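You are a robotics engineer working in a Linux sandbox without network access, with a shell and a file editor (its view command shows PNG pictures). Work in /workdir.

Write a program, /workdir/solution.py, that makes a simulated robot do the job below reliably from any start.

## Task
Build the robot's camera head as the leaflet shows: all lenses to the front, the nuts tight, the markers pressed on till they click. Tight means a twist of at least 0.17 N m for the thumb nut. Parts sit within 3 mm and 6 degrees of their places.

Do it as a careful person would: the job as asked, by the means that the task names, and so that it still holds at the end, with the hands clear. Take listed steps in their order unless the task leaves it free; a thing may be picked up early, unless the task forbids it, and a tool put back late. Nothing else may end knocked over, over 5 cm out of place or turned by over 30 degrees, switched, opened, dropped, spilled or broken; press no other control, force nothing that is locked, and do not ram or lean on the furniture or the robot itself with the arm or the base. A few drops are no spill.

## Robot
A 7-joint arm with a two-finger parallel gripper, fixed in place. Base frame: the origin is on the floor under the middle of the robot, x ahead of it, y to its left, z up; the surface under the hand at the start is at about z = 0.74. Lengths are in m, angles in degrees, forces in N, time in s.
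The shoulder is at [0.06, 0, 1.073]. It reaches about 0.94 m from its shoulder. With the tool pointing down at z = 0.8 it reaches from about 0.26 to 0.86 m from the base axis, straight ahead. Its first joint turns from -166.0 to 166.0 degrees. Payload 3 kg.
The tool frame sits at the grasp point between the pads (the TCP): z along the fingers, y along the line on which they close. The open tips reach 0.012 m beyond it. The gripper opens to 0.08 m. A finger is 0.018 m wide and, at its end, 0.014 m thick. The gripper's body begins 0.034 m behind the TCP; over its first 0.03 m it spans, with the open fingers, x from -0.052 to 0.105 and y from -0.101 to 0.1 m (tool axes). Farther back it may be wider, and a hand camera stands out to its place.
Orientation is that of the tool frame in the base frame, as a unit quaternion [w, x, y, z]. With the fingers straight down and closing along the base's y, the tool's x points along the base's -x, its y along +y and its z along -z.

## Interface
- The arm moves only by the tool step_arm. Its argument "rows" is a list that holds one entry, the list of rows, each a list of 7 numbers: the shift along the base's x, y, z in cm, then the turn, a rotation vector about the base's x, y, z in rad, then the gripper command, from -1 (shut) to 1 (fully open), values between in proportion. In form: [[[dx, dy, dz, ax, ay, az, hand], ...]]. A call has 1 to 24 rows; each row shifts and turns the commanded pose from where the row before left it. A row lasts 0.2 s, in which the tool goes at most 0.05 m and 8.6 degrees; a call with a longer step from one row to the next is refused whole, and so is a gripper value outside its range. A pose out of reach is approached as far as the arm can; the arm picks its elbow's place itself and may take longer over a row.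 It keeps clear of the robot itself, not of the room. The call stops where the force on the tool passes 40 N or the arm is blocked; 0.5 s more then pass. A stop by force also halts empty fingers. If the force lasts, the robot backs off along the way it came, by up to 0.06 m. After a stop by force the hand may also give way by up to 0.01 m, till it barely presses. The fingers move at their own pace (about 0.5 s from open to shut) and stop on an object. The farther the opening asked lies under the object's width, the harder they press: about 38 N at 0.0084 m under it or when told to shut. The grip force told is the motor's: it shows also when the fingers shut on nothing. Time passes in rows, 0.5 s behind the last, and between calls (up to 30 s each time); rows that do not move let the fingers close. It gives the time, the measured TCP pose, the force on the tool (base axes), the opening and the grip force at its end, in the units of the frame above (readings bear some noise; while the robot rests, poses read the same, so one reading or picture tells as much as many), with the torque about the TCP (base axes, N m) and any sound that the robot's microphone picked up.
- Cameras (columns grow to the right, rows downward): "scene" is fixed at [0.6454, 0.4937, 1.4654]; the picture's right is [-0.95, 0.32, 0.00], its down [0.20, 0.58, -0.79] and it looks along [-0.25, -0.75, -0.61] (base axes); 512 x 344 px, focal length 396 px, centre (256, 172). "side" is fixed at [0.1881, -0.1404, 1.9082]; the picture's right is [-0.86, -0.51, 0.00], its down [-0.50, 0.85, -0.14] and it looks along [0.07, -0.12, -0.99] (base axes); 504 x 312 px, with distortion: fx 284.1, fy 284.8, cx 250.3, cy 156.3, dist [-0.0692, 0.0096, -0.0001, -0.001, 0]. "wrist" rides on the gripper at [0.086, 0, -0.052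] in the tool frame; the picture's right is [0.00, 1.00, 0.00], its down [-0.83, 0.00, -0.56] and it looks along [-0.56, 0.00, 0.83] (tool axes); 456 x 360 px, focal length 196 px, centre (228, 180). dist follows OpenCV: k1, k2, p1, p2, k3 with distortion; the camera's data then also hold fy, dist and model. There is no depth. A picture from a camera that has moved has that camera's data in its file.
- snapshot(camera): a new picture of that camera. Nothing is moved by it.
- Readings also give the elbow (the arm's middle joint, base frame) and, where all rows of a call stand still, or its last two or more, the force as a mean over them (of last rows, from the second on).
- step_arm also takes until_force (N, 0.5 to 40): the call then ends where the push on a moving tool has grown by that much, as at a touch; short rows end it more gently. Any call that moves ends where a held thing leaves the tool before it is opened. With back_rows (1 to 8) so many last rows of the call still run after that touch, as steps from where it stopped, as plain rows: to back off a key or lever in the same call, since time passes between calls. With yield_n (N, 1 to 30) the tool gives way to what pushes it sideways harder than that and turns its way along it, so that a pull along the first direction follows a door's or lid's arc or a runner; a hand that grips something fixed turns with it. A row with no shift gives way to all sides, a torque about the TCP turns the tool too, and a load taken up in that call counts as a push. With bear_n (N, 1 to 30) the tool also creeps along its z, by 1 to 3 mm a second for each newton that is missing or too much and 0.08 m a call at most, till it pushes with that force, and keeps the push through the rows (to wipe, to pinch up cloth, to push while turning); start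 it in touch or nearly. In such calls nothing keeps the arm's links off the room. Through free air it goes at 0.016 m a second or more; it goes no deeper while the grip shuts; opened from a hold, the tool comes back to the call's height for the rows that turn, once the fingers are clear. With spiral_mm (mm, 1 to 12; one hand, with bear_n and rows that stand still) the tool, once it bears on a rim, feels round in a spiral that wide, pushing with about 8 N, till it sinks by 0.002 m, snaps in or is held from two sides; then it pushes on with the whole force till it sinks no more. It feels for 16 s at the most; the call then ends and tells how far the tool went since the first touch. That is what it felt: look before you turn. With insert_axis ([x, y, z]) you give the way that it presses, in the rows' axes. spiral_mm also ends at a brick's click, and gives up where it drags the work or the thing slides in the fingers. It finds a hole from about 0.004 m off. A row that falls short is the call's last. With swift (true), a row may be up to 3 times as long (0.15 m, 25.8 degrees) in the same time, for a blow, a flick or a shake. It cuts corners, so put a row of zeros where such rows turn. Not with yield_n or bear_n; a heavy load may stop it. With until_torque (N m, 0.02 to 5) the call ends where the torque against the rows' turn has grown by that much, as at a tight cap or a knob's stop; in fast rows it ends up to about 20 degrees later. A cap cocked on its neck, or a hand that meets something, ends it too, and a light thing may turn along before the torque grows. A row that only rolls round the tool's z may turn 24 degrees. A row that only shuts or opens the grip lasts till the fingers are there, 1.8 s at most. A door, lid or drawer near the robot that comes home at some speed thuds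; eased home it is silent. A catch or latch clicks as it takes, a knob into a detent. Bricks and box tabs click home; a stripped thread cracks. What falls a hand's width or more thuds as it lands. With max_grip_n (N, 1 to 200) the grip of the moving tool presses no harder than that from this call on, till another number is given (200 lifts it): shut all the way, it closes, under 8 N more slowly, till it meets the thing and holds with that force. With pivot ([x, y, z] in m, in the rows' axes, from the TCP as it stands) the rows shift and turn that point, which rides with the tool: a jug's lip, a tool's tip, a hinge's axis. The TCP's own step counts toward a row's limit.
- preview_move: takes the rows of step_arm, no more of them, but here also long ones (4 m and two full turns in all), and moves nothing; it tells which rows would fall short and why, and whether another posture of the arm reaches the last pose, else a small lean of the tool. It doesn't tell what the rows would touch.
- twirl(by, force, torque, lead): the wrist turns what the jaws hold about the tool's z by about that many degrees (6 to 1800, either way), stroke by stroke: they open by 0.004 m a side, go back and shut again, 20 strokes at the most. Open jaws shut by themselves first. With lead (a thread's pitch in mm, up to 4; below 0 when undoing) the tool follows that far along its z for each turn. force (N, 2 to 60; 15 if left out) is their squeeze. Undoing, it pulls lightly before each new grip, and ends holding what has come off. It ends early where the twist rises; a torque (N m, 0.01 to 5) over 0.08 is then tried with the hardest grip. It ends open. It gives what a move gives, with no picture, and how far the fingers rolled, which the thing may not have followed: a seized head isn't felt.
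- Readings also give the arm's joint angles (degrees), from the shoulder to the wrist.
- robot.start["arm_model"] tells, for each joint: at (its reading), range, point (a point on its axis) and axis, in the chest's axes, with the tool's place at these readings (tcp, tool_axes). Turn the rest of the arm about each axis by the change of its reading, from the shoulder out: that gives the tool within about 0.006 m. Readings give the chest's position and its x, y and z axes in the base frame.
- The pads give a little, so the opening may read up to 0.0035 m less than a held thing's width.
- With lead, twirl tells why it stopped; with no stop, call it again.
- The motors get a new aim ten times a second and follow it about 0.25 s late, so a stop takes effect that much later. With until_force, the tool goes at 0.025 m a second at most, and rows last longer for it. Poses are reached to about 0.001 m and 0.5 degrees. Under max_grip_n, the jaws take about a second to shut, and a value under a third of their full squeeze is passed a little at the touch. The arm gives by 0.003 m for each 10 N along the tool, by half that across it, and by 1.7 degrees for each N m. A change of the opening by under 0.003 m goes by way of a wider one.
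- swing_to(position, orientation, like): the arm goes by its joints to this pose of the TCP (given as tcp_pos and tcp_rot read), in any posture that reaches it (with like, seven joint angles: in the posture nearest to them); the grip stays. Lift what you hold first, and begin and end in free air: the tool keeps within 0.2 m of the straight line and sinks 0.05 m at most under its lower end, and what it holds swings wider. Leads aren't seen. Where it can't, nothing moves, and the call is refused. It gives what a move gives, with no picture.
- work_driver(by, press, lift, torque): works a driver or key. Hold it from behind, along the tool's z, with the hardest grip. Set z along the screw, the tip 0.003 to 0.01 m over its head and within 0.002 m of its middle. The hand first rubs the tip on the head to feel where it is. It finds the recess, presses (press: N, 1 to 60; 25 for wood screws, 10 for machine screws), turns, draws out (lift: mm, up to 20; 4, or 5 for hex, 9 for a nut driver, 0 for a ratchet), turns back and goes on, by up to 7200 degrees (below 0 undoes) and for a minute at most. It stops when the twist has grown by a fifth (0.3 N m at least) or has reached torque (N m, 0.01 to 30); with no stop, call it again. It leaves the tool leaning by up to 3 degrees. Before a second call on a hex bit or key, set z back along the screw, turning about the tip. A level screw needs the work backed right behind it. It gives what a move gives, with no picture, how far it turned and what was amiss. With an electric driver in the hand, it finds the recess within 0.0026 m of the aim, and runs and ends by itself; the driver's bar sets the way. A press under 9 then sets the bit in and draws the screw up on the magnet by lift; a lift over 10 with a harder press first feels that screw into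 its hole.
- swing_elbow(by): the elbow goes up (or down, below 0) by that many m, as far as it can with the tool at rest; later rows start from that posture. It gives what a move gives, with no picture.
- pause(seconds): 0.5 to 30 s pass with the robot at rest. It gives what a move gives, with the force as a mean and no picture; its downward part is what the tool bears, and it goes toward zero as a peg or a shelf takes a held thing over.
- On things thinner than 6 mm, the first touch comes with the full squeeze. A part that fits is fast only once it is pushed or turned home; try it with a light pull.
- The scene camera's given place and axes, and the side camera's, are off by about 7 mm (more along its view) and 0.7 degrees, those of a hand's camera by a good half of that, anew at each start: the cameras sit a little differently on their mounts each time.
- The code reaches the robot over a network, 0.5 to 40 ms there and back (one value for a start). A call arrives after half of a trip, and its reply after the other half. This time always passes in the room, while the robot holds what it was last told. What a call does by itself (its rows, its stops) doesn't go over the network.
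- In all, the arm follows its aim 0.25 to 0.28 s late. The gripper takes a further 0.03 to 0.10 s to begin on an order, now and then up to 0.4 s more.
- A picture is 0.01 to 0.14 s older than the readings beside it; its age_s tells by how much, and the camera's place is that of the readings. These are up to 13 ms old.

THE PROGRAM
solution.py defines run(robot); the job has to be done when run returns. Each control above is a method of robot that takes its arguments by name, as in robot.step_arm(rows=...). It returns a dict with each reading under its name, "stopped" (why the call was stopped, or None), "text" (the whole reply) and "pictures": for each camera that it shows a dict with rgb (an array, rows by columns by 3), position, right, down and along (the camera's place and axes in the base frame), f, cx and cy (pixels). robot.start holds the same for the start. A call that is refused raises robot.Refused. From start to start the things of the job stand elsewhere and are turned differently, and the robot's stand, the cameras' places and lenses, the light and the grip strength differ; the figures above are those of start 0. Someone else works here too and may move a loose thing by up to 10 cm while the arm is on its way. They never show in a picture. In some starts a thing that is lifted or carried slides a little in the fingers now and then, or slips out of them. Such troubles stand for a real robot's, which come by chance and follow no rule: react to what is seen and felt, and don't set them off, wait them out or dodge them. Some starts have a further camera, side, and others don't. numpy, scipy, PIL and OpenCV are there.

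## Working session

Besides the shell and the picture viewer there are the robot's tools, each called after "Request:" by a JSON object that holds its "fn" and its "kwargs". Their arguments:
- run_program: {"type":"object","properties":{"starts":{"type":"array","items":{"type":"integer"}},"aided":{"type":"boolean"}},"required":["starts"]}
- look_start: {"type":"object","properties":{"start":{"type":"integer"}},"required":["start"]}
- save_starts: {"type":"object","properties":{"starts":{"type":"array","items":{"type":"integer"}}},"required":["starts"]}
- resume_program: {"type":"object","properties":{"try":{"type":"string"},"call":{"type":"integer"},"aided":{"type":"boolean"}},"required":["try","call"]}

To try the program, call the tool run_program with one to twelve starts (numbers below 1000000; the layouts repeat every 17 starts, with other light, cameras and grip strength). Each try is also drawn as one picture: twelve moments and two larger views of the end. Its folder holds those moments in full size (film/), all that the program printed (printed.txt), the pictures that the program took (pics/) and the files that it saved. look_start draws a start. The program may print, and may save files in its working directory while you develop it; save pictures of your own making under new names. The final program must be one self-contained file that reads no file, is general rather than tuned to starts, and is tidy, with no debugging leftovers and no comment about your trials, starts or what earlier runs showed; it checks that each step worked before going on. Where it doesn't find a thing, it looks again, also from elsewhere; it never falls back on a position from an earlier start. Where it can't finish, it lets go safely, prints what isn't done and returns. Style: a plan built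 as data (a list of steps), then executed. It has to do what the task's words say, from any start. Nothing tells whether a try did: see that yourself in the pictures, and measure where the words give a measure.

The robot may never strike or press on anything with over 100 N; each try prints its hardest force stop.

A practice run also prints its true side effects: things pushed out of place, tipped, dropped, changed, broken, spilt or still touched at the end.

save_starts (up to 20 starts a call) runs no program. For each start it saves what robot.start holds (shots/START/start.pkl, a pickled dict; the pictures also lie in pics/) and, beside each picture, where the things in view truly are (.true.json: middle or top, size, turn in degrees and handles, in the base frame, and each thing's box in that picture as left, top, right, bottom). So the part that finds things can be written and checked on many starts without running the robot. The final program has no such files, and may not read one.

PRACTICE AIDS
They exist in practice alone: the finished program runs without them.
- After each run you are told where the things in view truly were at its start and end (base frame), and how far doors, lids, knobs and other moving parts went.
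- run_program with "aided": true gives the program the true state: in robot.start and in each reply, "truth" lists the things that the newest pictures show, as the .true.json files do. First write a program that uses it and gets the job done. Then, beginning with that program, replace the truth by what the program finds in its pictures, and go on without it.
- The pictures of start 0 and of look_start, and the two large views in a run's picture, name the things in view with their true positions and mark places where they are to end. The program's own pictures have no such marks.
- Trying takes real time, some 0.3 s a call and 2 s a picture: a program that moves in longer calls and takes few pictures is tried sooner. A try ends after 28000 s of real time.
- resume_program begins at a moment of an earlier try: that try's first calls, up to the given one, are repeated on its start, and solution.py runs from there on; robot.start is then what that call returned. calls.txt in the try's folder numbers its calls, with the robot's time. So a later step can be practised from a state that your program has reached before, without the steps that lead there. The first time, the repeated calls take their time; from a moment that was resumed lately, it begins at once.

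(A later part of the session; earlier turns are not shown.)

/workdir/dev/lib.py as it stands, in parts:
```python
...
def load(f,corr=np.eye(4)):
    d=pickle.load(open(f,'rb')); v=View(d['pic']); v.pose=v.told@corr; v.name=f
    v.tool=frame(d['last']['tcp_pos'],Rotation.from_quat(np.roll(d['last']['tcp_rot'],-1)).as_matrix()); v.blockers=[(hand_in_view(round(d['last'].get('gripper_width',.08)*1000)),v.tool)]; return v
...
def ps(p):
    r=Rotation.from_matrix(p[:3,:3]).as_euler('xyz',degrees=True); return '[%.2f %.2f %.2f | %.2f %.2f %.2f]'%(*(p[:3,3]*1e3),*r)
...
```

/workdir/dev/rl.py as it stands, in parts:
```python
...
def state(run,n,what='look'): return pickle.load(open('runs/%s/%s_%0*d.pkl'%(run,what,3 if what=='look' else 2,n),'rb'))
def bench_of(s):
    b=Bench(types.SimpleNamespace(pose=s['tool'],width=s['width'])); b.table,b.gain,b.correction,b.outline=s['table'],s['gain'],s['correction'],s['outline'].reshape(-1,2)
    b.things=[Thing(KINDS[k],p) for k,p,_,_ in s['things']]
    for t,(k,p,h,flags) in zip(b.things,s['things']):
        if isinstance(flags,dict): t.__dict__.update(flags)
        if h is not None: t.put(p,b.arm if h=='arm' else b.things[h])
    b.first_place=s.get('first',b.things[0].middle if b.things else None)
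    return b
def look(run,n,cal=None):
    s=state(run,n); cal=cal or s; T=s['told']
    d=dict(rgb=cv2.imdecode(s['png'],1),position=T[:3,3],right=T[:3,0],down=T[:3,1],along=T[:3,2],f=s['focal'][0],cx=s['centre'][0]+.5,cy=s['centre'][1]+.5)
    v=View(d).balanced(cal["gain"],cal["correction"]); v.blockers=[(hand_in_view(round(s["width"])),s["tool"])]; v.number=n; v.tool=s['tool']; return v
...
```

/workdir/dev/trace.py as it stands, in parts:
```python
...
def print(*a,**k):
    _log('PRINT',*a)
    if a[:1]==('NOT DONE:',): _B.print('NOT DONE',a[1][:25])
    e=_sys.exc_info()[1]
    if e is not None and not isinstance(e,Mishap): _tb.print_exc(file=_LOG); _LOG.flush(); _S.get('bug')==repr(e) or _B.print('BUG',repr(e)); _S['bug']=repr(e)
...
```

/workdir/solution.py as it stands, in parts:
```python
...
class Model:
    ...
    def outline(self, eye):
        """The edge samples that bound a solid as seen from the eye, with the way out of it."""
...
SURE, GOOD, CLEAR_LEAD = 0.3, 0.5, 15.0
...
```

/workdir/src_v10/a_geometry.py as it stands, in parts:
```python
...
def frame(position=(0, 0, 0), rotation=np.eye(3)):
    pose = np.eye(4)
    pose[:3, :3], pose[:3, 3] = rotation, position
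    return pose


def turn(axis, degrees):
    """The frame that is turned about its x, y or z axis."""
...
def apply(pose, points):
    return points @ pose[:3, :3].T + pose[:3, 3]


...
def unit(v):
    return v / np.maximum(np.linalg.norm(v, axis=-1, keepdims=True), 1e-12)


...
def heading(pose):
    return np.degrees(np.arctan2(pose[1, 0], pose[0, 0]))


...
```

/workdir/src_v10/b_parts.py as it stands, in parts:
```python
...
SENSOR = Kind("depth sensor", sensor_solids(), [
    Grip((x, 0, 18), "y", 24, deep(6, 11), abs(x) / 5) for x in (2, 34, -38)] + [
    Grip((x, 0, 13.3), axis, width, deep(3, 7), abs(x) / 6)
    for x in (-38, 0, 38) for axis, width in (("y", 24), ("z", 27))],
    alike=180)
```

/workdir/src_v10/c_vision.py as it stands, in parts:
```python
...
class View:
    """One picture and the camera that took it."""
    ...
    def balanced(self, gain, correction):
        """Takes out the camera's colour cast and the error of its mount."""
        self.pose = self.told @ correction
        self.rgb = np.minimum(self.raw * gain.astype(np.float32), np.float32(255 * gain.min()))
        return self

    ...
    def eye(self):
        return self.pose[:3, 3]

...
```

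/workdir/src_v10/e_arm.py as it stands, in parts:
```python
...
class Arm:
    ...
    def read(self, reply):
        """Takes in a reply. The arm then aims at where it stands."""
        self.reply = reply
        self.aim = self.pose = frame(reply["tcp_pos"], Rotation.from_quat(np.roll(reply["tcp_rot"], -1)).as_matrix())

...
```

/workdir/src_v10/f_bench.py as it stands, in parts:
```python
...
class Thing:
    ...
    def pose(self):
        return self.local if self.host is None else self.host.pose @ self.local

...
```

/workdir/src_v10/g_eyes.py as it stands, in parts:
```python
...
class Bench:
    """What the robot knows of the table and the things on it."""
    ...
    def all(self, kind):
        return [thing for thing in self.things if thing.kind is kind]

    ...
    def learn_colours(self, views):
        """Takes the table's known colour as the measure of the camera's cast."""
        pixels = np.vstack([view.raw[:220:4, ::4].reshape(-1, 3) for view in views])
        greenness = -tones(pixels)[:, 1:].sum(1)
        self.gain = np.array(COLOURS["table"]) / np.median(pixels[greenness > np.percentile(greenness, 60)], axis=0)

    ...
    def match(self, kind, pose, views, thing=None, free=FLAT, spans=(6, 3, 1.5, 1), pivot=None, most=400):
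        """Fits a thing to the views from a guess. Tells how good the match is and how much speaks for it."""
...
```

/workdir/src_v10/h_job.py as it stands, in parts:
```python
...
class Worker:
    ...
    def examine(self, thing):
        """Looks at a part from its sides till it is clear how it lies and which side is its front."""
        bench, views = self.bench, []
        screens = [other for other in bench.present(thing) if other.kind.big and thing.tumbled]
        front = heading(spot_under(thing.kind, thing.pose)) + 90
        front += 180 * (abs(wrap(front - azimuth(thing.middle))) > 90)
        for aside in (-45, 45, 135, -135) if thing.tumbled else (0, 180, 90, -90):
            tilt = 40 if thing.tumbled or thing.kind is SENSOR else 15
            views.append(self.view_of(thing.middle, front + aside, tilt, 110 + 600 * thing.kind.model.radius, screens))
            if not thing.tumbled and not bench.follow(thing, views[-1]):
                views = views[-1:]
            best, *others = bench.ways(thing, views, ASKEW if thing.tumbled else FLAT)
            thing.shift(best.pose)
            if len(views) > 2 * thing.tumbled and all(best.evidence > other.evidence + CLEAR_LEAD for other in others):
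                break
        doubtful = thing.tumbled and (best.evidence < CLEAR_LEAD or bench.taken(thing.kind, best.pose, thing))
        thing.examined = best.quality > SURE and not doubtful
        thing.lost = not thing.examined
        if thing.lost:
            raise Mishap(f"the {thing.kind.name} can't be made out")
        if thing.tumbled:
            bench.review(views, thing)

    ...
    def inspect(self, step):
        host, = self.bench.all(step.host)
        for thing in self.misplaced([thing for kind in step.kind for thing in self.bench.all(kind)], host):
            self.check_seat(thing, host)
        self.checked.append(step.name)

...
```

```bash
cd /workdir && cat runs/042_start170/pics/676_wrist.json; python - <<'E'
import json,numpy as np
def ray(n,u,v,z=0.765):
    d=json.load(open(f'runs/042_start170/pics/{n}_wrist.json')); 
    d=d.get('camera',d)
    p=np.array(d['position']); r=np.array(d['right'])*(u-d['cx'])/d['f']+np.array(d['down'])*(v-d['cy'])/d['f']+np.array(d['along'])
    return (p+r*(z-p[2])/r[2]).round(3), p.round(3), np.round(d['along'],2)
print(676,ray(676,(1368-1230)/.9,130/.9)[0],ray(676,(1510-1230)/.9,130/.9))
print(680,ray(680,148/.9,(520-324)/.9))
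print(685,ray(685,(548-410)/.9,(456-324)/.9)[0],ray(685,(686-410)/.9,(400-324)/.9))
print(689,ray(689,(1027-820)/.9,(455-324)/.9)[0],ray(689,(1027-820)/.9,(582-324)/.9))
E
sed -n 262,333p src/g_eyes.py; sed -n 470,649p src/h_job.py
```

```text
{"position": [0.0219, -0.2939, 0.8692], "right": [0.2173, 0.9761, 0.002], "down": [0.6403, -0.1442, 0.7544], "along": [0.7367, -0.1627, -0.6563], "f": 195.8, "cx": 228.0, "cy": 180.0, "age_s": 0.022}676 [ 0.092 -0.361  0.765] (array([ 0.116, -0.257,  0.765]), array([ 0.022, -0.294,  0.869]), array([ 0.74, -0.16, -0.66]))
680 (array([ 0.15 , -0.329,  0.765]), array([ 0.077, -0.448,  0.816]), array([ 0.18,  0.83, -0.53]))
685 [ 0.172 -0.306  0.765] (array([ 0.197, -0.206,  0.765]), array([ 0.157, -0.232,  0.888]), array([ 0.45, -0.33, -0.83]))
689 [ 0.195 -0.208  0.765] (array([ 0.172, -0.307,  0.765]), array([ 0.197, -0.195,  0.88 ]), array([-0.06, -0.27, -0.96]))
                found += sorted(matches, key=lambda sighting: sighting.evidence)[-1:]
        return sorted((sighting for sighting in found if not self.taken(kind, sighting.pose, thing)),
                      key=lambda sighting: -sighting.quality)

    def find(self, thing, views, middle, half):
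        """The places round a point at which the views may show this thing, the likeliest first."""
        if thing.kind.big:
            heights = {thing.pose[2, 3]} | ({self.table, self.table + RAILS * MM} if thing.kind is TOP_PLATE else set())
            floors = [self.evidence(views, middle, half + thing.kind.model.radius, height) for height in heights]
        else:
            floors = self.floors(views, middle, half, (TRAY, STAND, BASE, TOP_PLATE) if thing.tumbled else (TRAY,))
        return self.sightings(thing.kind, floors, views, thing, thing.tumbled and not thing.kind.big)

    def take_stock(self, wanted, views, least=SURE, tumbled=False):
        """Adds the wanted things that are still missing, the big ones first. Returns the kinds that it can't find."""
        def missing():
            return list(Counter(wanted) - Counter(thing.kind for thing in self.things))

        def admit(kinds, floors):
            found = [sighting for kind in kinds for sighting in self.sightings(kind, floors, views, tumbled=tumbled)]
            for quality, kind, pose, _ in sorted(found, key=lambda sighting: -sighting.quality):
                if quality > least and kind in missing() and not self.taken(kind, pose):
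                    self.things.append(Thing(kind, pose, tumbled and not kind.big))

        if LEAFLET in missing():
            admit([LEAFLET], [Evidence(views, SHOULDER, 1.1, self.table, 6 * MM, [0])])
        low, high = self.outline.min(0), self.outline.max(0)
        table = self.evidence(views, (low + high) / 2, (high - low).max() / 2 + 0.05, self.table)
        admit([kind for kind in missing() if kind.big and kind is not LEAFLET], [table])
        trays = [self.evidence(views, tray.middle, 0.13, self.table + TRAY_TOP * MM) for tray in self.all(TRAY)]
        admit([kind for kind in missing() if not kind.big], [table, *trays])
        return missing()

    def follow(self, thing, view):
        """Finds the thing anew in the view. Tells whether it was still about in its place."""
        kind, before = thing.kind, thing.pose
        best = self.match(kind, before, [view], thing, spans=(8, 4, 2, 1.5, 1))
        if best.quality < GOOD:
            best = max([best, *self.find(thing, [view], thing.middle, 0.14)], key=lambda sighting: sighting.quality)
        if best.quality < SURE:
            thing.lost = True
            raise Mishap(f"the {kind.name} is not where it was")
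        thing.shift(kind.turned_like(best.pose, before))
        stayed = within(kind, thing.pose, before, 4, 6)
        thing.examined &= stayed
        return stayed

    def review(self, views, fallen):
        """Finds out whether a fallen part has shifted or toppled its loose neighbours."""
        for thing in self.present(fallen):
            if thing.host is None and not thing.kind.big and np.linalg.norm(thing.middle - fallen.middle) < 0.15:
                seen = self.match(thing.kind, thing.pose, views, thing)
                if seen.quality > GOOD and seen.evidence > CLEAR_LEAD:
                    thing.shift(seen.pose)
                elif seen.quality < SURE and seen.evidence < -CLEAR_LEAD:
                    thing.come_loose(thing.pose, lost=True)

    def notice(self, view, thing):
        """Follows a loose part that has come to lie next to the thing. Tells whether there is one."""
        loose = [other for other in self.things if other.host is None and not other.kind.big and other is not thing
                 and np.linalg.norm(other.middle - thing.middle) < 0.22]
        floors = self.floors([view], thing.middle, 0.1, ())
        for kind in dict.fromkeys(other.kind for other in loose):
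            for quality, _, pose, evidence in self.sightings(kind, floors, [view])[:1]:
                gone = [other for other in loose if other.kind is kind
                        and self.match(kind, other.pose, [view], other).quality < SURE]
                if quality > GOOD and evidence > CLEAR_LEAD and gone:
                    other = min(gone, key=lambda other: apart(other.pose, pose)[0])
                    other.put(pose)
                    other.examined = other.lost = False
                    return True
        return False
            raise Mishap(f"the {thing.kind.name} does not sit in its place")

    # ---- the steps of the plan

    def fit(self, step):
        bench = self.bench
        host, = bench.all(step.host)
        thing = self.choose(step.kind, host.pose @ step.seat @ step.tilt)
        self.make_out(thing)
        if step.way != "slip_on" and within(thing.kind, thing.pose, host.pose @ step.seat, 2, 4):
            thing.put(host.pose @ step.seat, host.root)
        else:
            self.install(thing, step, host)
        thing.steps, thing.tumbled = [step.name], False
        view = bench.look()
        bench.follow(host, view)
        seen = bench.match(thing.kind, thing.pose, [view], thing)
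        if step.way == "tip_in" or seen.quality < 0.45 or not within(thing.kind, seen.pose, thing.pose, 1.6, 3):
            self.check_seat(thing, host)

    def make_room(self, step):
        """Moves those parts to free spots that the head, once it has grown, would hem in."""
        bench = self.bench
        base, = bench.all(BASE)
        low = bench.room(*(thing for thing in bench.things if not (thing.kind.big or thing.seated)))
        grown = Room([low.points, apply(base.pose, UPPER_DECK)], bench.table)
        for thing in [thing for kind in step.kind for thing in bench.all(kind)] * 2:
            kind, onward = thing.kind, functools.partial(plan_lift, thing.kind, room=grown)
            if onward(thing.pose).cost >= plan_lift(kind, thing.pose, low).cost + 2 * DETOUR:
                self.make_out(thing)
                spots = bench.free_spots(thing, kind.model.radius)
                route = plan_detour(kind, thing.pose, bench.room(thing), spots, onward)
                if route.cost < np.inf and self.pick(thing, route):
                    self.set_down(route.place.pose)
        self.checked.append(step.name)

    def fitted(self, step):
        """The part that sits in the step's seat, and its host."""
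        host, = self.bench.all(step.host)
        return min(self.bench.all(step.kind), key=lambda thing: apart(thing.pose, host.pose @ step.seat)[0]), host

    def press(self, step):
        """Presses a marker home with the fingertips, unless it has clicked already."""
        arm, bench = self.arm, self.bench
        marker, host = self.fitted(step)

        def crown():
            return apply(marker.pose, (marker.kind.model.corners[:, 2].max() + TIPS * MM) * UP)

        if not arm.clicked:
            arm.grip(SHUT)
            self.travel(shifted(plumb(crown(), arm.opening, bench.room(marker)), 25 * MM * UP))
            bench.follow(host, bench.look())
            self.glide(frame(crown() + 8 * MM * UP, arm.pose[:3, :3]))
            if not arm.move(shifted(arm.pose, -11 * MM * UP), 1.5 * MM, until_force=2):
                for force in (10, 18, 26):
                    if not arm.clicked:
                        arm.bear(force)
            arm.move(shifted(arm.pose, HOVER * MM * UP), 6 * MM)
        if not arm.clicked:
            marker.come_loose(marker.pose)
            raise Mishap(f"the {marker.kind.name} does not click")
        marker.steps.append(step.name)

    def tighten(self, step):
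        """Runs a nut down its stud till it withstands the twist."""
        arm, bench = self.arm, self.bench
        nut, host = self.fitted(step)

        def grasp():
            return tool_pose(apply(host.pose @ step.seat, (8.5 + TIPS) * MM * UP), heading(arm.pose @ DOWN))

        arm.opening = 34
        self.travel(shifted(plumb(grasp()[:3, 3], arm.opening, bench.room(nut)), 25 * MM * UP))
        bench.follow(host, bench.look())
        self.glide(grasp())
        for turns in range(2, 18, 2):
            stopped = arm.call("twirl", by=720, force=15, torque=1.2 * TIGHT, lead=1.0)["stopped"]
            arm.opening = arm.width
            self.glide(grasp() @ turn("z", min(0, 20 - arm.joints[6])))
            if tight := (stopped or turns >= THREAD) and self.withstands(nut):
                break
        arm.move(shifted(arm.pose, HOVER * MM * UP), 6 * MM)
        if not tight:
            raise Mishap("the thumb nut does not get tight")
        nut.put(host.pose @ step.seat, host.root)
        nut.steps.append(step.name)

    def inspect(self, step):
        host, = self.bench.all(step.host)
        for thing in self.misplaced([thing for kind in step.kind for thing in self.bench.all(kind)], host):
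            self.check_seat(thing, host)
        self.checked.append(step.name)

    def withdraw(self, step):
        self.stand_clear()
        self.checked.append(step.name)

    # ---- after a mishap

    def free_hand(self):
        """Backs off and leaves the hand empty."""
        arm, thing = self.arm, self.held
        if thing and arm.empty:
            self.held = None
            thing.come_loose(on_floor(thing.kind, thing.pose, self.bench.table), lost=True)
        if arm.opening == 0 and not self.held:
            arm.grip(arm.width + 1 + RELEASE)
        if arm.pose[2, 3] < self.bench.tallest() + 30 * MM:
            arm.move(shifted(arm.pose, 25 * MM * UP), 5 * MM, until_force=20)
        if self.held:
            self.put_aside()

    def recover(self):
        self.free_hand()
        self.seek_the_lost()


# ---------------------------------------------------------------- the plan

Step = namedtuple("Step", "name action kind host seat entry way tilt aside",
                  defaults=(None, None, None, 0.0, "set_in", np.eye(4), 0))
RIM, PIN, THREAD = 4.7, 10.0, 6.0
PATIENCE = 9
CORNERS = list(zip(("front left", "back left", "front right", "back right"), STUDS))
MARKERS = [("left", SHORT_MARKER, -18), ("right", SHORT_MARKER, 54),
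           ("left", LONG_MARKER, -54), ("right", LONG_MARKER, 18)]
UPPER_PARTS = (NUT, SHORT_MARKER, LONG_MARKER, SENSOR, LAMP)
STUD_END = STUD_TOP - DECK - SPACER_HEIGHT
PLAN = [
    Step("find the base", "find_base"),
    Step("find the parts", "find_parts"),
    Step("bring the upper parts in reach", "make_room", UPPER_PARTS),
    Step("left blue camera", "fit", BLUE_CAMERA, BASE, at(-62, -16, DECK), RIM),
    Step("orange camera", "fit", ORANGE_CAMERA, BASE, at(0, -16, DECK), RIM),
    Step("right blue camera", "fit", BLUE_CAMERA, BASE, at(62, -16, DECK), RIM),
    Step("circuit board", "fit", BOARD, BASE, at(0, 28, DECK), PIN),
    *[Step(f"{name} spacer", "fit", SPACER, BASE, at(x, y, DECK), STUD_TOP - DECK) for name, (x, y) in CORNERS],
    Step("keep the upper parts in reach", "make_room", UPPER_PARTS),
    Step("check the lower deck", "inspect", (BLUE_CAMERA, ORANGE_CAMERA, BOARD, SPACER), BASE),
    Step("top plate", "fit", TOP_PLATE, BASE, at(z=DECK + SPACER_HEIGHT), STUD_END, aside=70),
    *[step for name, (x, y) in CORNERS for step in (
        Step(f"{name} thumb nut", "fit", NUT, TOP_PLATE, at(x, y, PLATE + THREAD), STUD_END - PLATE - THREAD),
        Step(f"tighten the {name} thumb nut", "tighten", NUT, TOP_PLATE, at(x, y, PLATE)))],
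    *[step for name, kind, x in MARKERS for step in (
        Step(f"{name} {kind.name}", "fit", kind, TOP_PLATE, at(x, 18, PLATE), PIN, "slip_on"),
        Step(f"press the {name} {kind.name} home", "press", kind, TOP_PLATE, at(x, 18, PLATE)))],
    # The sensor goes in tipped forward on its front edge, so that the hand passes the long markers.
    Step("depth sensor", "fit", SENSOR, TOP_PLATE, at(0, -11, PLATE), RIM, "tip_in",
         at(y=-8) @ turn("x", 26) @ at(y=12)),
    Step("left lamp", "fit", LAMP, TOP_PLATE, at(-84, 0, PLATE), RIM),
    Step("right lamp", "fit", LAMP, TOP_PLATE, at(84, 0, PLATE), RIM),
    Step("check the upper deck", "inspect", (SHORT_MARKER, LONG_MARKER, SENSOR, LAMP), TOP_PLATE),
    Step("take the hand away", "withdraw"),
]


def run(robot):
    worker, setbacks, troubled = Worker(robot), Counter(), False

    def open_steps():
        return [step for step in PLAN if step.name not in worker.done()]

    while open_steps() and max(setbacks.values(), default=0) < PATIENCE:
        step = open_steps()[0]
        try:
            if troubled:
                worker.recover()
            getattr(worker, step.action)(step)
            troubled = False
            print("done:", step.name)
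        except Exception as mishap:
            troubled = True
            setbacks[step.name] += 1
            print(f"setback at {step.name}: {mishap}")
    if open_steps():
        for last_act in (worker.free_hand, worker.free_hand, worker.stand_clear):
                last_act()
        print("NOT DONE:", ", ".join(step.name for step in open_steps()))
```

```bash
cd /workdir && cat dev/lib.py | head -30; sed -n 1,175p src/g_eyes.py; grep -n "SENSOR" src/b_parts.py; grep -n "def vantages" -A32 src/f_bench.py
```

```text
import glob,pickle,sys,time,json
for _f in sorted(glob.glob('/workdir/src/*.py')): exec(compile(open(_f).read(),_f,'exec'))
def load(f,corr=np.eye(4)):
    d=pickle.load(open(f,'rb')); v=View(d['pic']); v.pose=v.told@corr; v.name=f
    v.tool=frame(d['last']['tcp_pos'],Rotation.from_quat(np.roll(d['last']['tcp_rot'],-1)).as_matrix()); v.blockers=[(hand_in_view(round(d['last'].get('gripper_width',.08)*1000)),v.tool)]; return v
def rectify(v,pose,z,xr,yr,s=4,grid=10):
    X,Y=np.meshgrid(np.arange(xr[0],xr[1],1/s),np.arange(yr[1],yr[0],-1/s))
    im=cv2.remap(v.rgb,v.project(apply(pose,np.stack([X,Y,X*0+z],-1)*MM)).astype('f4'),None,cv2.INTER_CUBIC).clip(0,255).astype('u1')[...,::-1].copy()
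    if grid:
      for a in range(int(np.ceil(xr[0]/grid))*grid,xr[1],grid):
        for b in range(int(np.ceil(yr[0]/grid))*grid,yr[1],grid): cv2.circle(im,(int((a-xr[0])*s),int((yr[1]-b)*s)),1+(a==0 or b==0),(0,0,255),-1)
    return im
def draw(v,items,s=3,pad=15,others=(),size=None):
    im=cv2.resize(v.rgb.clip(0,255).astype('u1')[...,::-1],None,fx=s,fy=s,interpolation=cv2.INTER_CUBIC); allp=[]
    for m,p in items:
        o=visible_outline(v,m,p,others,most=2000); px=v.project(apply(p,o.points)); allp.append(px)
        for q in px: cv2.circle(im,tuple(np.round((q+.5)*s*8-4).astype(int)),6,(0,255,255),-1,shift=3)
    P=np.vstack(allp)
    if size:
        c=(P.min(0)+P.max(0))/2 if len(P) else v.size/2
        return cv2.getRectSubPix(im,(size[0],size[1]),tuple((c*s).tolist()))
    return im
def ps(p):
    r=Rotation.from_matrix(p[:3,:3]).as_euler('xyz',degrees=True); return '[%.2f %.2f %.2f | %.2f %.2f %.2f]'%(*(p[:3,3]*1e3),*r)
def fitdims(make,params,pose,views,free=FLAT,mount=None,iters=4,span=2,others=()):
    """make(**params)->solids ; fits numeric params + pose (+mount)"""
    names=list(params); p=dict(params)
    for it in range(iters):
        m=Model(make(**p)); f=fit(m,pose,views,free,spans=(span,1.5),mount=mount,others=others,most=1500); pose=f.pose
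        S0=make(**p); J=[];r=[];W=[]


# ---------------------------------------------------------------- keeping track of the things

Sighting = namedtuple("Sighting", "quality kind pose evidence")
SURE, GOOD, CLEAR_LEAD = 0.3, 0.5, 15.0
ASKEW, ADRIFT = slack(20, 20, 3, 6, 6, 20), slack(10, 10, 10, 10, 10, 10)
# How the sensor lies when its back has stayed on the rim of its pocket.
PERCHED = at(y=-7) @ turn("x", 16) @ at(y=12)


@functools.cache
def rest_models(kind):
    return [kind.model] + [Model(moved(kind.model.solids, rest), 1.0) for rest in rests(kind)[1:]]


def table_places(view, height):
    """The spots of the table's top that the view shows."""
    tone = cv2.GaussianBlur(tones(view.raw), (0, 0), 1.5)
    places = view.on_level(np.stack(np.meshgrid(*map(np.arange, view.size)), -1), height)[..., :2]
    near = np.linalg.norm(places - SHOULDER[:2], axis=-1) < 1.1
    greenness = -tone[..., 1] - tone[..., 2]
    colour = np.median(tone[near & (greenness > np.percentile(greenness[near], 70))], axis=0)
    mask = near & (np.linalg.norm((tone - colour) * [0.2, 1, 1], axis=-1) < 0.09)
    mask = cv2.morphologyEx(mask.astype(np.uint8), cv2.MORPH_OPEN, np.ones((5, 5)))
    _, labels, stats, _ = cv2.connectedComponentsWithStats(mask)
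    areas = stats[1:, cv2.CC_STAT_AREA]
    return places[np.isin(labels, 1 + np.flatnonzero(areas > 0.04 * areas.max()))].astype(np.float32)


def within(kind, a, b, millimetres, degrees):
    """Whether two poses of a thing differ by less than so much."""
    middle = frame(kind.body)
    return bool(np.all(np.less(apart(kind.turned_like(a, b) @ middle, b @ middle), (millimetres, degrees))))


class Bench:
    """What the robot knows of the table and the things on it."""

    def __init__(self, arm):
        self.arm, self.things, self.shunned, self.table = arm, [], [], 0.74
        self.gain, self.correction, self.mounts = np.ones(3), np.eye(4), []
        self.outline, self.first_place = np.zeros((0, 2), np.float32), None

    def all(self, kind):
        return [thing for thing in self.things if thing.kind is kind]

    def present(self, *without):
        """The things whose places are known."""
        return [thing for thing in self.things if not thing.lost and thing not in without]

    # ---- the table

    def learn_table(self, views):
        hull = cv2.convexHull(np.vstack([self.outline] + [table_places(view, self.table) for view in views]))
        self.outline = cv2.approxPolyDP(hull, 0.01, True)[:, 0]

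    def inside_table(self, points):
        """How far the points are from the table's edge, below zero beyond it."""
        sides = ConvexHull(self.outline).equations
        return -(points[..., :2] @ sides[:, :2].T + sides[:, 2]).max(-1)

    def walls(self):
        """Points up the table's edges, but for the one at the robot: a wall may stand there."""
        corners = cv2.boxPoints(cv2.minAreaRect(self.outline))
        edges = sorted((np.linspace(a, b, 40) for a, b in zip(corners, np.roll(corners, 1, axis=0))),
                       key=lambda edge: radius(edge.mean(0)))
        return np.array([(x, y, self.table + z) for x, y in np.vstack(edges[1:]) for z in np.arange(0, 0.6, 0.05)])

    def room(self, *without):
        standing = [thing for thing in self.present(*without) if thing.host is not self.arm]
        skins = [apply(thing.pose, thing.kind.skin) for thing in standing]
        return Room(skins + [self.walls()], self.table, self.shunned)

    def tallest(self):
        """The height under which all but the leaflet stays, whether its place is known or not."""
        tops = [apply(thing.pose, thing.kind.model.corners)[:, 2].max() for thing in self.present()
                if thing.kind is not LEAFLET and thing.host is not self.arm]
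        return max([self.table + STUD_TOP * MM] + tops)

    def free_spots(self, thing, size):
        """Some places in easy reach where there is room for so large a thing and the hand, the best first."""
        spots = np.array([polar(r, bearing, self.table)
                          for r in np.arange(0.4, 0.7, 0.03) for bearing in range(-110, 111, 3)])
        used = np.vstack([self.room(thing).points, *(pose[:3, 3] for pose in self.shunned)])
        clear = np.minimum(cKDTree(used[:, :2]).query(spots[:, :2])[0], 1.5 * self.inside_table(spots)) - size
        worth = np.minimum(clear, 0.1) - 0.04 * np.linalg.norm(spots - thing.middle, axis=1)
        worth -= 0.15 * np.abs([radius(spot) - 0.52 for spot in spots])
        chosen = []
        for index in np.argsort(-worth):
            if clear[index] > 0.02 and all(np.linalg.norm(spots[index] - other) > 0.07 for other in chosen):
                chosen.append(spots[index])
        return chosen[:8]

    def whole(self, thing):
        """The thing and all that rides on it."""
        return [thing] + [other for other in self.things if other.host is thing]

    def free_shifts(self, thing):
        """Short shifts that keep the thing on the table, those first that take it farthest from all else."""
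        skin, others = apply(thing.pose, thing.kind.skin), self.room(thing).points
        others = cKDTree(others[others[:, 2] > skin[:, 2].min() + 2 * MM])
        shifts = [length * MM * turn("z", bearing)[:3, 0] for length in (50, 25) for bearing in range(0, 360, 20)]
        return sorted((shift for shift in shifts if self.inside_table(thing.middle + shift) > 0.03),
                      key=lambda shift: -sum(others.query(skin + share * shift)[0].min() for share in (0.2, 0.5, 1)))

    def shifts_off(self, base, thing):
        """The shifts of the base that draw it off a part beside it, meet nothing and keep it near its first place."""
        skin, away = apply(base.pose, BASE.skin), (base.middle - thing.middle) * [1, 1, 0]
        others = cKDTree(self.room(thing, *self.whole(base)).points)
        shifts = [length * MM * base.pose[:3, axis] for axis in (0, 1) for length in (40, -40, 25, -25)]
        beside = thing.middle[2] < base.middle[2] and np.linalg.norm(away) < BASE.model.radius + thing.kind.model.radius
        shifts = [shift for shift in shifts if beside and shift @ away > 0
                  and others.query(skin + shift)[0].min() > 5 * MM
                  and np.linalg.norm(base.middle + shift - self.first_place) < 43 * MM]
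        return sorted(shifts, key=lambda shift: -shift @ away)

    # ---- the hand's camera

    def look(self):
        """Takes a picture. The camera's place, told more steadily than the tool's, is used to mend the latter."""
        arm = self.arm
        view = View(arm.robot.snapshot(camera="wrist")["pictures"]["wrist"])
        self.mounts.append(inverse(view.told) @ arm.pose)
        arm.pose = rigid(view.told @ np.mean(self.mounts, axis=0))
        view.blockers = [(hand_in_view(round(arm.width)), arm.pose)]
        return view.balanced(self.gain, self.correction)

    def learn_colours(self, views):
        """Takes the table's known colour as the measure of the camera's cast."""
        pixels = np.vstack([view.raw[:220:4, ::4].reshape(-1, 3) for view in views])
        greenness = -tones(pixels)[:, 1:].sum(1)
        self.gain = np.array(COLOURS["table"]) / np.median(pixels[greenness > np.percentile(greenness, 60)], axis=0)

    def balanced(self, views):
        return [view.balanced(self.gain, self.correction) for view in views]

    def calibrate(self, base, near, far, height=None):
        """Learns from views of the base how the camera sits on the hand. Tells whether that worked."""
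        def solve(pose, views, spans):
            free = slack(20, 20, 10 * (height is None), yaw=10)
            return fit(BASE.model, pose, self.balanced(views), free, spans, mount=slack(4, 4, 4, 0.6, 0.6, 0.6))

        start = base.pose if height is None else on_floor(BASE, base.pose, height)
        best = max((solve(start @ alike, near, (10, 7, 5, 3, 2, 1.5, 1)) for alike in BASE.lookalikes),
                   key=lambda result: result.support)
        if best.support < 0.65:
            return False
        self.correction = best.correction
        far = [view for view in self.balanced(far) if fit(BASE.model, best.pose, [view], slack(), (2,)).support > 0.4]
        best = solve(best.pose, near + far, (3, 2, 1.5, 1, 1))
        self.correction, self.table = best.correction, best.pose[2, 3]
        base.put(best.pose)
        self.first_place = base.middle
        return True

    # ---- weighing a guess. The thing, where given, is the known one that the guess stands for.

    def others(self, pose, thing):
        """The kinds and poses of all else. Where the thing bears others, they have moved along with it."""
        whole = thing.root if thing and thing.kind.big else None
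        return [(other.kind, pose @ inverse(thing.pose) @ other.pose if other.root is whole else other.pose)
                for other in self.present(thing)]

    def match(self, kind, pose, views, thing=None, free=FLAT, spans=(6, 3, 1.5, 1), pivot=None, most=400):
        """Fits a thing to the views from a guess. Tells how good the match is and how much speaks for it."""
        middle = apply(pose, kind.model.middle)
        sights = [(view.eye, middle + 0.08 * unit(middle - view.eye)) for view in views]
        others = [(other.model, place) for other, place in self.others(pose, thing) if any(
            distance_to_line(apply(place, other.model.middle), *sight) < kind.model.radius + other.model.radius
            for sight in sights)]
        if kind.round and pivot is None:
            free = free * np.r_[1, 1, 1, np.abs(pose[:3, 2]) < 0.95]
        result = fit(kind.model, pose, views, free, spans, others, pivot, most=most)
        quality = result.support * likeness(kind.model, result.pose, views, others) * min(1, result.length / 30)
191:SENSOR = Kind("depth sensor", sensor_solids(), [
416:def vantages(point, bearing, tilt, distance, boxes, room, screens):
417-    """Poses, best first, from which the camera sees the point past the screens, about along this bearing and tilt."""
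418-    options = []
419-    manners = itertools.product(range(-180, 180, 20), range(-30, 31, 15), (8, 22, 36), (1, 1.4, 2, 3))
420-    for aside, lean, off_axis, far in manners:
421-        sight = turn("y", -off_axis)[:3, 2]
422-        tool = tool_pose(point, bearing + aside, lean) @ at(*-(EYE + far * distance * sight))
423-        cost = abs(aside) / 15 + abs(lean + off_axis - tilt) / 5 + abs(lean) / 15 + abs(off_axis - 22) / 14
424-        cost += 15 * any(hides(screen, point, apply(tool, EYE * MM)) for screen in screens)
425-        options.append((cost + 6 * (far - 1) + roll_cost(tool), tool))
426-    return (tool for _, tool in sorted(options, key=lambda option: option[0])
427-            if posture(tool)[1] < 4 and passable([tool], boxes, room, 22.0))
```

```bash
cd /workdir && sed -n '/^SENSOR/,/^LAMP/p' src/b_parts.py; grep -n "class View" -A45 src/c_vision.py; ls runs/037_start150 | head; ls runs | tail -40 | tr '\n' ' '; nproc
```

```text
SENSOR = Kind("depth sensor", sensor_solids(), [
    Grip((x, 0, 18), "y", 24, deep(6, 11), abs(x) / 5) for x in (2, 34, -38)] + [
    Grip((x, 0, 13.3), axis, width, deep(3, 7), abs(x) / 6)
    for x in (-38, 0, 38) for axis, width in (("y", 24), ("z", 27))],
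    alike=180)
46:class View:
47-    """One picture and the camera that took it."""
48-
49-    def __init__(self, picture):
50-        self.raw = np.asarray(picture["rgb"], np.float32)
51-        axes = np.array([picture["right"], picture["down"], picture["along"]]).T
52-        self.told = rigid(frame(picture["position"], axes))
53-        self.focal = np.array([picture["f"], picture.get("fy", picture["f"])], float)
54-        self.centre = np.array([picture["cx"], picture["cy"]]) - 0.5
55-        self.size = np.array(self.raw.shape[1::-1])
56-        if picture.get("dist") is not None:
57-            matrix = np.array([[self.focal[0], 0, self.centre[0]], [0, self.focal[1], self.centre[1]], [0, 0, 1]])
58-            self.raw = cv2.undistort(self.raw, matrix, np.array(picture["dist"], float))
59-        self.pose, self.rgb, self.blockers = self.told, self.raw, []
60-
61-    def balanced(self, gain, correction):
62-        """Takes out the camera's colour cast and the error of its mount."""
63-        self.pose = self.told @ correction
64-        self.rgb = np.minimum(self.raw * gain.astype(np.float32), np.float32(255 * gain.min()))
65-        return self
66-
67-    @functools.cached_property
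68-    def families(self):
69-        grade = (GRADES * np.sqrt(np.minimum(cv2.GaussianBlur(self.rgb, (3, 3), 0.5), 254) / 255)).astype(int)
70-        return FAMILY_CHART[grade[..., 0], grade[..., 1], grade[..., 2]]
71-
72-    @functools.cached_property
73-    def unblocked(self):
74-        """The pixels that the hand, or what it holds, does not cover."""
75-        mask = np.ones(self.raw.shape[:2], np.uint8)
76-        for model, pose in self.blockers:
77-            for solid in model.solids:
78-                cv2.fillConvexPoly(mask, cv2.convexHull(self.project(apply(pose, solid.points)).astype(np.int32)), 0)
79-        return cv2.erode(mask, np.ones((9, 9), np.uint8))
80-
81-    @property
82-    def eye(self):
83-        return self.pose[:3, 3]
84-
85-    def project(self, points):
86-        local = (points - self.eye) @ self.pose[:3, :3]
87-        return local[..., :2] / np.maximum(local[..., 2:], 1e-3) * self.focal + self.centre
88-
89-    def rays(self, pixels):
90-        flat = (np.asarray(pixels, float) - self.centre) / self.focal
91-        return unit(np.concatenate([flat, np.ones_like(flat[..., :1])], -1) @ self.pose[:3, :3].T)
calls.pkl
calls.txt
film
film.png
log.txt
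look_001.pkl
look_002.pkl
look_003.pkl
look_004.pkl
look_005.pkl
036_start132 036_start133 036_start134 036_start135 036_start136 036_start137 036_start138 036_start139 036_start140 036_start141 036_start142 036_start143 037_start144 037_start145 037_start146 037_start147 037_start148 037_start149 037_start150 037_start151 037_start152 037_start153 037_start154 037_start159 038_start151 039_start151 040_start151 041_start151 042_start160 042_start161 042_start162 042_start163 042_start164 042_start165 042_start166 042_start167 042_start168 042_start169 042_start170 042_start171 2
```

```bash
cd /workdir && sed -n '/^def sensor_solids/,/^$/p' src/b_parts.py; cat > dev/lead.py <<'E'
exec(open('dev/rl.py').read())
def pv(run,n):
    d=json.load(open(f'runs/{run}/pics/{n:03d}_wrist.json')); d['rgb']=cv2.imread(f'runs/{run}/pics/{n:03d}_wrist.png')[...,::-1]; return View(d)
def facing(pose,v):
    m=apply(pose,SENSOR.body); return np.degrees(np.arccos(-pose[:3,1]@unit(v.eye-m)))
if sys.argv[1]=='170':
    run='042_start170'; b=Bench(types.SimpleNamespace(pose=np.eye(4),width=80))
    ns=sorted(int(f.split('/')[-1].split('_')[0]) for f in glob.glob(f'runs/{run}/pics/*wrist.png'))
    b.learn_colours([pv(run,n) for n in ns[1:12]]); print(b.gain)
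    for n,a,c in ((676,(.092,-.361),(.116,-.257)),(685,(.172,-.306),(.197,-.206)),(689,(.172,-.306),(.197,-.206))):
        v=pv(run,n).balanced(b.gain,b.correction); mid=(np.array(a)+c)/2; yaw=np.degrees(np.arctan2(c[1]-a[1],c[0]-a[0]))
        for flip in (0,180):
          for z in (0.738,0.74,0.742):
            p=frame(np.r_[mid,z])@turn('z',yaw+flip); p=b.match(SENSOR,p,[v],spans=(12,8,4,2)).pose; s=b.match(SENSOR,p,[v]); print(n,flip,z,ps(s.pose),'q %.2f ev %.1f facing %.0f'%(s.quality,s.evidence,facing(s.pose,v)))
else:
  for run in sys.argv[1:]:
    F=sorted(glob.glob(f'runs/{run}/look_*.pkl'))
    for f in F[60:]:
        n=int(f.split('_')[-1][:-4]); s=state(run,n)
        t=[x for x in s['things'] if x[0]=='SENSOR']
        if not t or t[0][2] is not None: continue
        T=s['told']; m=apply(t[0][1],SENSOR.body); d=m-T[:3,3]
        if np.linalg.norm(d)>0.32 or unit(d)@T[:3,2]<0.9: continue
        b=bench_of(s); th,=b.all(SENSOR); v=look(run,n)
        if th.tumbled: continue
        r=[b.match(SENSOR,th.pose@a,[v],th) for a in SENSOR.lookalikes]
        if max(x.quality for x in r)<0.4: continue
        r.sort(key=lambda x:-x.evidence)
        print(run,n,'d %.0f lead %.1f ev %.0f yaw %.0f facing %.0f'%(np.linalg.norm(d)*1e3,r[0].evidence-r[1].evidence,r[0].evidence,heading(r[0].pose),facing(r[0].pose,v)),flush=True)
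E
python dev/lead.py 170 & timeout 100 python dev/lead.py 037_start14{4,5,6,8,9} 037_start15{0,1,2,3,4,9} 036_start13{2,3,4,5,6,7,8,9} 036_start14{0,1,2,3} > /tmp/lead.txt; wait; cat /tmp/lead.txt
```

```text
def sensor_solids():
    lenses = [rod(r, (12.1, 12.2), "dark", at(x, 0, 15.5) @ FORWARD)
              for x, r in ((-36.5, 5.1), (8.2, 3.4), (36.5, 5.1))]
    window = box((-50.5, 50.5), (-12.1, -11.7), (8, 23), "steel")
    return [box((-54.7, 54.7), (-11.7, 11.7), (0, 26.6), "dark", 3), window] + lenses

[1.22727273 1.21904762 1.27586207]
676 0 0.738 [112.15 -310.98 738.00 | 0.00 0.00 77.08] q 0.85 ev 174.0 facing 128
676 0 0.74 [111.20 -309.85 740.00 | 0.00 0.00 77.00] q 0.57 ev 66.4 facing 128
676 0 0.742 [110.19 -308.71 742.00 | 0.00 0.00 76.97] q 0.46 ev 27.3 facing 128
676 180 0.738 [111.77 -310.89 738.00 | 0.00 0.00 -103.13] q 0.90 ev 395.9 facing 52
676 180 0.74 [110.48 -310.43 740.00 | 0.00 0.00 -103.11] q 0.69 ev 250.8 facing 52
676 180 0.742 [109.57 -308.50 742.00 | 0.00 0.00 -103.06] q 0.58 ev 168.6 facing 52
685 0 0.738 [185.86 -257.46 738.00 | 0.00 0.00 76.21] q 0.67 ev 136.5 facing 104
685 0 0.74 [185.00 -257.85 740.00 | 0.00 0.00 76.18] q 0.59 ev 105.3 facing 104
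685 0 0.742 [184.13 -258.21 742.00 | 0.00 0.00 76.16] q 0.56 ev 101.4 facing 104
685 180 0.738 [185.92 -257.48 738.00 | 0.00 0.00 -103.80] q 0.60 ev 132.4 facing 76
685 180 0.74 [185.36 -257.96 740.00 | 0.00 0.00 -103.74] q 0.54 ev 92.7 facing 76
685 180 0.742 [184.94 -258.43 742.00 | 0.00 0.00 -103.76] q 0.45 ev 29.1 facing 76
689 0 0.738 [182.90 -259.77 738.00 | 0.00 0.00 75.98] q 0.81 ev 198.4 facing 91
689 0 0.74 [182.64 -259.53 740.00 | 0.00 0.00 75.99] q 0.68 ev 135.2 facing 91
689 0 0.742 [182.43 -259.28 742.00 | 0.00 0.00 75.99] q 0.59 ev 98.5 facing 91
689 180 0.738 [183.40 -259.86 738.00 | 0.00 0.00 -103.73] q 0.81 ev 199.7 facing 89
689 180 0.74 [183.66 -259.74 740.00 | 0.00 0.00 -103.73] q 0.67 ev 137.5 facing 89
689 180 0.742 [183.87 -259.61 742.00 | 0.00 0.00 -103.73] q 0.58 ev 99.8 facing 89
037_start144 75 d 158 lead 199.9 ev 383 yaw -47 facing 35
037_start144 98 d 146 lead 213.0 ev 343 yaw -47 facing 55
037_start144 99 d 135 lead 0.6 ev 222 yaw -47 facing 90
037_start144 100 d 112 lead 10.0 ev 186 yaw 133 facing 90
037_start145 96 d 144 lead 166.3 ev 197 yaw 164 facing 126
037_start145 97 d 134 lead 6.6 ev 233 yaw -16 facing 90
037_start145 98 d 108 lead 0.6 ev 162 yaw -15 facing 90
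037_start146 100 d 143 lead 195.3 ev 399 yaw -5 facing 54
037_start146 101 d 135 lead 0.2 ev 240 yaw 175 facing 90
037_start146 102 d 109 lead 2.3 ev 171 yaw -6 facing 91
037_start148 101 d 145 lead 216.0 ev 413 yaw -40 facing 53
037_start148 102 d 135 lead 2.8 ev 240 yaw -40 facing 89
037_start148 103 d 111 lead 8.2 ev 175 yaw 140 facing 91
037_start149 106 d 145 lead 213.9 ev 404 yaw -23 facing 52
037_start149 107 d 137 lead 0.3 ev 215 yaw 157 facing 89
037_start149 108 d 111 lead 6.1 ev 154 yaw 157 facing 89
037_start150 95 d 143 lead 220.5 ev 423 yaw -17 facing 55
037_start150 96 d 115 lead 4.9 ev 331 yaw -17 facing 91
037_start150 97 d 82 lead 4.7 ev 282 yaw -17 facing 91
037_start151 98 d 144 lead 219.1 ev 422 yaw -114 facing 54
037_start151 99 d 143 lead 13.7 ev 224 yaw -114 facing 91
037_start151 100 d 113 lead 2.4 ev 209 yaw -114 facing 92
037_start152 100 d 143 lead 151.2 ev 118 yaw 164 facing 127
037_start152 101 d 140 lead 3.7 ev 214 yaw 164 facing 91
037_start152 102 d 112 lead 6.5 ev 206 yaw -16 facing 89
037_start153 96 d 144 lead 222.8 ev 431 yaw -103 facing 55
037_start153 97 d 152 lead 9.0 ev 135 yaw 77 facing 89
037_start153 98 d 142 lead 7.5 ev 54 yaw 77 facing 89
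037_start154 131 d 143 lead 160.8 ev 189 yaw -24 facing 125
037_start154 132 d 134 lead 7.7 ev 186 yaw -24 facing 90
037_start154 133 d 108 lead 0.6 ev 155 yaw 156 facing 90
037_start159 97 d 143 lead 239.5 ev 449 yaw -92 facing 53
037_start159 98 d 135 lead 7.3 ev 247 yaw -92 facing 88
037_start159 99 d 112 lead 7.6 ev 188 yaw 88 facing 92
036_start132 100 d 147 lead 200.1 ev 397 yaw -23 facing 54
036_start132 102 d 145 lead 49.4 ev 158 yaw -23 facing 54
036_start132 103 d 134 lead 2.4 ev 145 yaw -23 facing 90
036_start132 104 d 145 lead 223.0 ev 417 yaw -23 facing 54
036_start132 105 d 135 lead 3.3 ev 202 yaw -23 facing 92
036_start132 106 d 110 lead 8.8 ev 149 yaw 157 facing 90
036_start133 95 d 143 lead 216.9 ev 418 yaw -17 facing 54
036_start133 96 d 114 lead 0.8 ev 310 yaw -17 facing 90
036_start133 97 d 85 lead 4.9 ev 269 yaw -17 facing 91
036_start134 96 d 145 lead 223.1 ev 428 yaw -114 facing 55
036_start134 97 d 140 lead 3.2 ev 223 yaw -114 facing 88
036_start134 98 d 112 lead 15.0 ev 216 yaw 67 facing 93
036_start135 96 d 144 lead 152.0 ev 147 yaw 163 facing 128
036_start135 97 d 139 lead 3.1 ev 219 yaw 164 facing 91
036_start135 98 d 111 lead 1.2 ev 203 yaw 164 facing 91
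036_start136 98 d 145 lead 223.1 ev 419 yaw -102 facing 54
036_start136 99 d 152 lead 6.1 ev 116 yaw 77 facing 88
036_start136 100 d 141 lead 0.5 ev 37 yaw -103 facing 92
036_start137 116 d 143 lead 155.6 ev 208 yaw -24 facing 127
036_start137 117 d 135 lead 3.5 ev 213 yaw -24 facing 88
036_start137 118 d 108 lead 17.6 ev 197 yaw 156 facing 92
036_start138 94 d 145 lead 159.5 ev 186 yaw -173 facing 129
036_start138 95 d 135 lead 3.5 ev 244 yaw -173 facing 89
036_start138 96 d 112 lead 12.2 ev 206 yaw 7 facing 91
036_start139 95 d 144 lead 235.3 ev 432 yaw -34 facing 53
036_start139 96 d 133 lead 7.5 ev 257 yaw -34 facing 90
036_start139 97 d 108 lead 6.8 ev 222 yaw -35 facing 90
036_start140 80 d 200 lead 54.8 ev 143 yaw -102 facing 95
036_start140 81 d 204 lead 49.9 ev 152 yaw -102 facing 94
036_start140 82 d 196 lead 51.7 ev 135 yaw -102 facing 95
036_start140 102 d 137 lead 9.9 ev 274 yaw 78 facing 94
036_start140 105 d 144 lead 135.6 ev 126 yaw -149 facing 127
036_start140 106 d 136 lead 3.8 ev 198 yaw -150 facing 89
036_start140 107 d 113 lead 8.2 ev 185 yaw -149 facing 89
036_start141 112 d 144 lead 147.8 ev 200 yaw 141 facing 126
036_start141 113 d 135 lead 2.7 ev 216 yaw 141 facing 89
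036_start141 114 d 111 lead 6.7 ev 190 yaw -39 facing 91
036_start142 109 d 144 lead 205.9 ev 404 yaw -44 facing 52
036_start142 110 d 132 lead 189.5 ev 378 yaw -44 facing 62
036_start142 113 d 145 lead 219.4 ev 413 yaw -137 facing 52
036_start142 114 d 136 lead 9.5 ev 219 yaw -137 facing 91
036_start142 115 d 113 lead 2.0 ev 198 yaw -137 facing 91
036_start143 94 d 145 lead 153.6 ev 189 yaw 125 facing 127
036_start143 95 d 133 lead 1.0 ev 233 yaw 125 facing 89
036_start143 96 d 107 lead 1.9 ev 199 yaw -55 facing 91
```

```bash
cd /workdir && cp solution.py /workdir/solution_v10_final.txt && python - <<'E'
exec(open('dev/ed.py').read())
import inspect; print(inspect.getsource(sub) if False else open('dev/ed.py').read())
s=open('src/h_job.py').read()
a='''        for aside in (-45, 45, 135, -135) if thing.tumbled else (0, 180, 90, -90):
'''
b='''        corners, sides, lead = (-45, 45, 135, -135), (0, 180, 90, -90), CLEAR_LEAD
        if thing.kind is SENSOR:
            # From above or end on, its front and back differ only by the noise along its long outline.
            sides, lead = (0, 180, *corners), 6 * CLEAR_LEAD
        for aside in corners if thing.tumbled else sides:
'''
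assert s.count(a)==1; s=s.replace(a,b)
a='best.evidence > other.evidence + CLEAR_LEAD for other in others'
assert s.count(a)==1; s=s.replace(a,'best.evidence > other.evidence + lead for other in others')
open('src/h_job.py','w').write(s)
E
python dev/build.py final && diff solution.py solution_v10_final.txt; python -c "import solution; print(len(solution.PLAN))"; awk 'length>120' solution.py | wc -l; rm -rf src_v11; cp -r src src_v11
```

```text
def sub(f,a,b):
    f='/workdir/src/'+f.replace('.py','')+'.py' if '/' not in f else f
    s=open(f).read(); assert s.count(a)==1,(f,a[:60],s.count(a)); open(f,'w').write(s.replace(a,b))
def cut(f,a,b,new=''):
    """replace from the start of a up to (not including) b"""
    f='/workdir/src/'+f.replace('.py','')+'.py' if '/' not in f else f
    s=open(f).read(); assert s.count(a)==1,(f,a[:60],s.count(a)); i=s.index(a); j=s.index(b,i+1) if b else len(s); open(f,'w').write(s[:i]+new+s[j:])

2411 lines
1905,1909c1905
<         corners, sides, lead = (-45, 45, 135, -135), (0, 180, 90, -90), CLEAR_LEAD
<         if thing.kind is SENSOR:
<             # From above or end on, its front and back differ only by the noise along its long outline.
<             sides, lead = (0, 180, *corners), 6 * CLEAR_LEAD
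<         for aside in corners if thing.tumbled else sides:
---
>         for aside in (-45, 45, 135, -135) if thing.tumbled else (0, 180, 90, -90):
1916c1912
<             if len(views) > 2 * thing.tumbled and all(best.evidence > other.evidence + lead for other in others):
---
>             if len(views) > 2 * thing.tumbled and all(best.evidence > other.evidence + CLEAR_LEAD for other in others):
35
0
```

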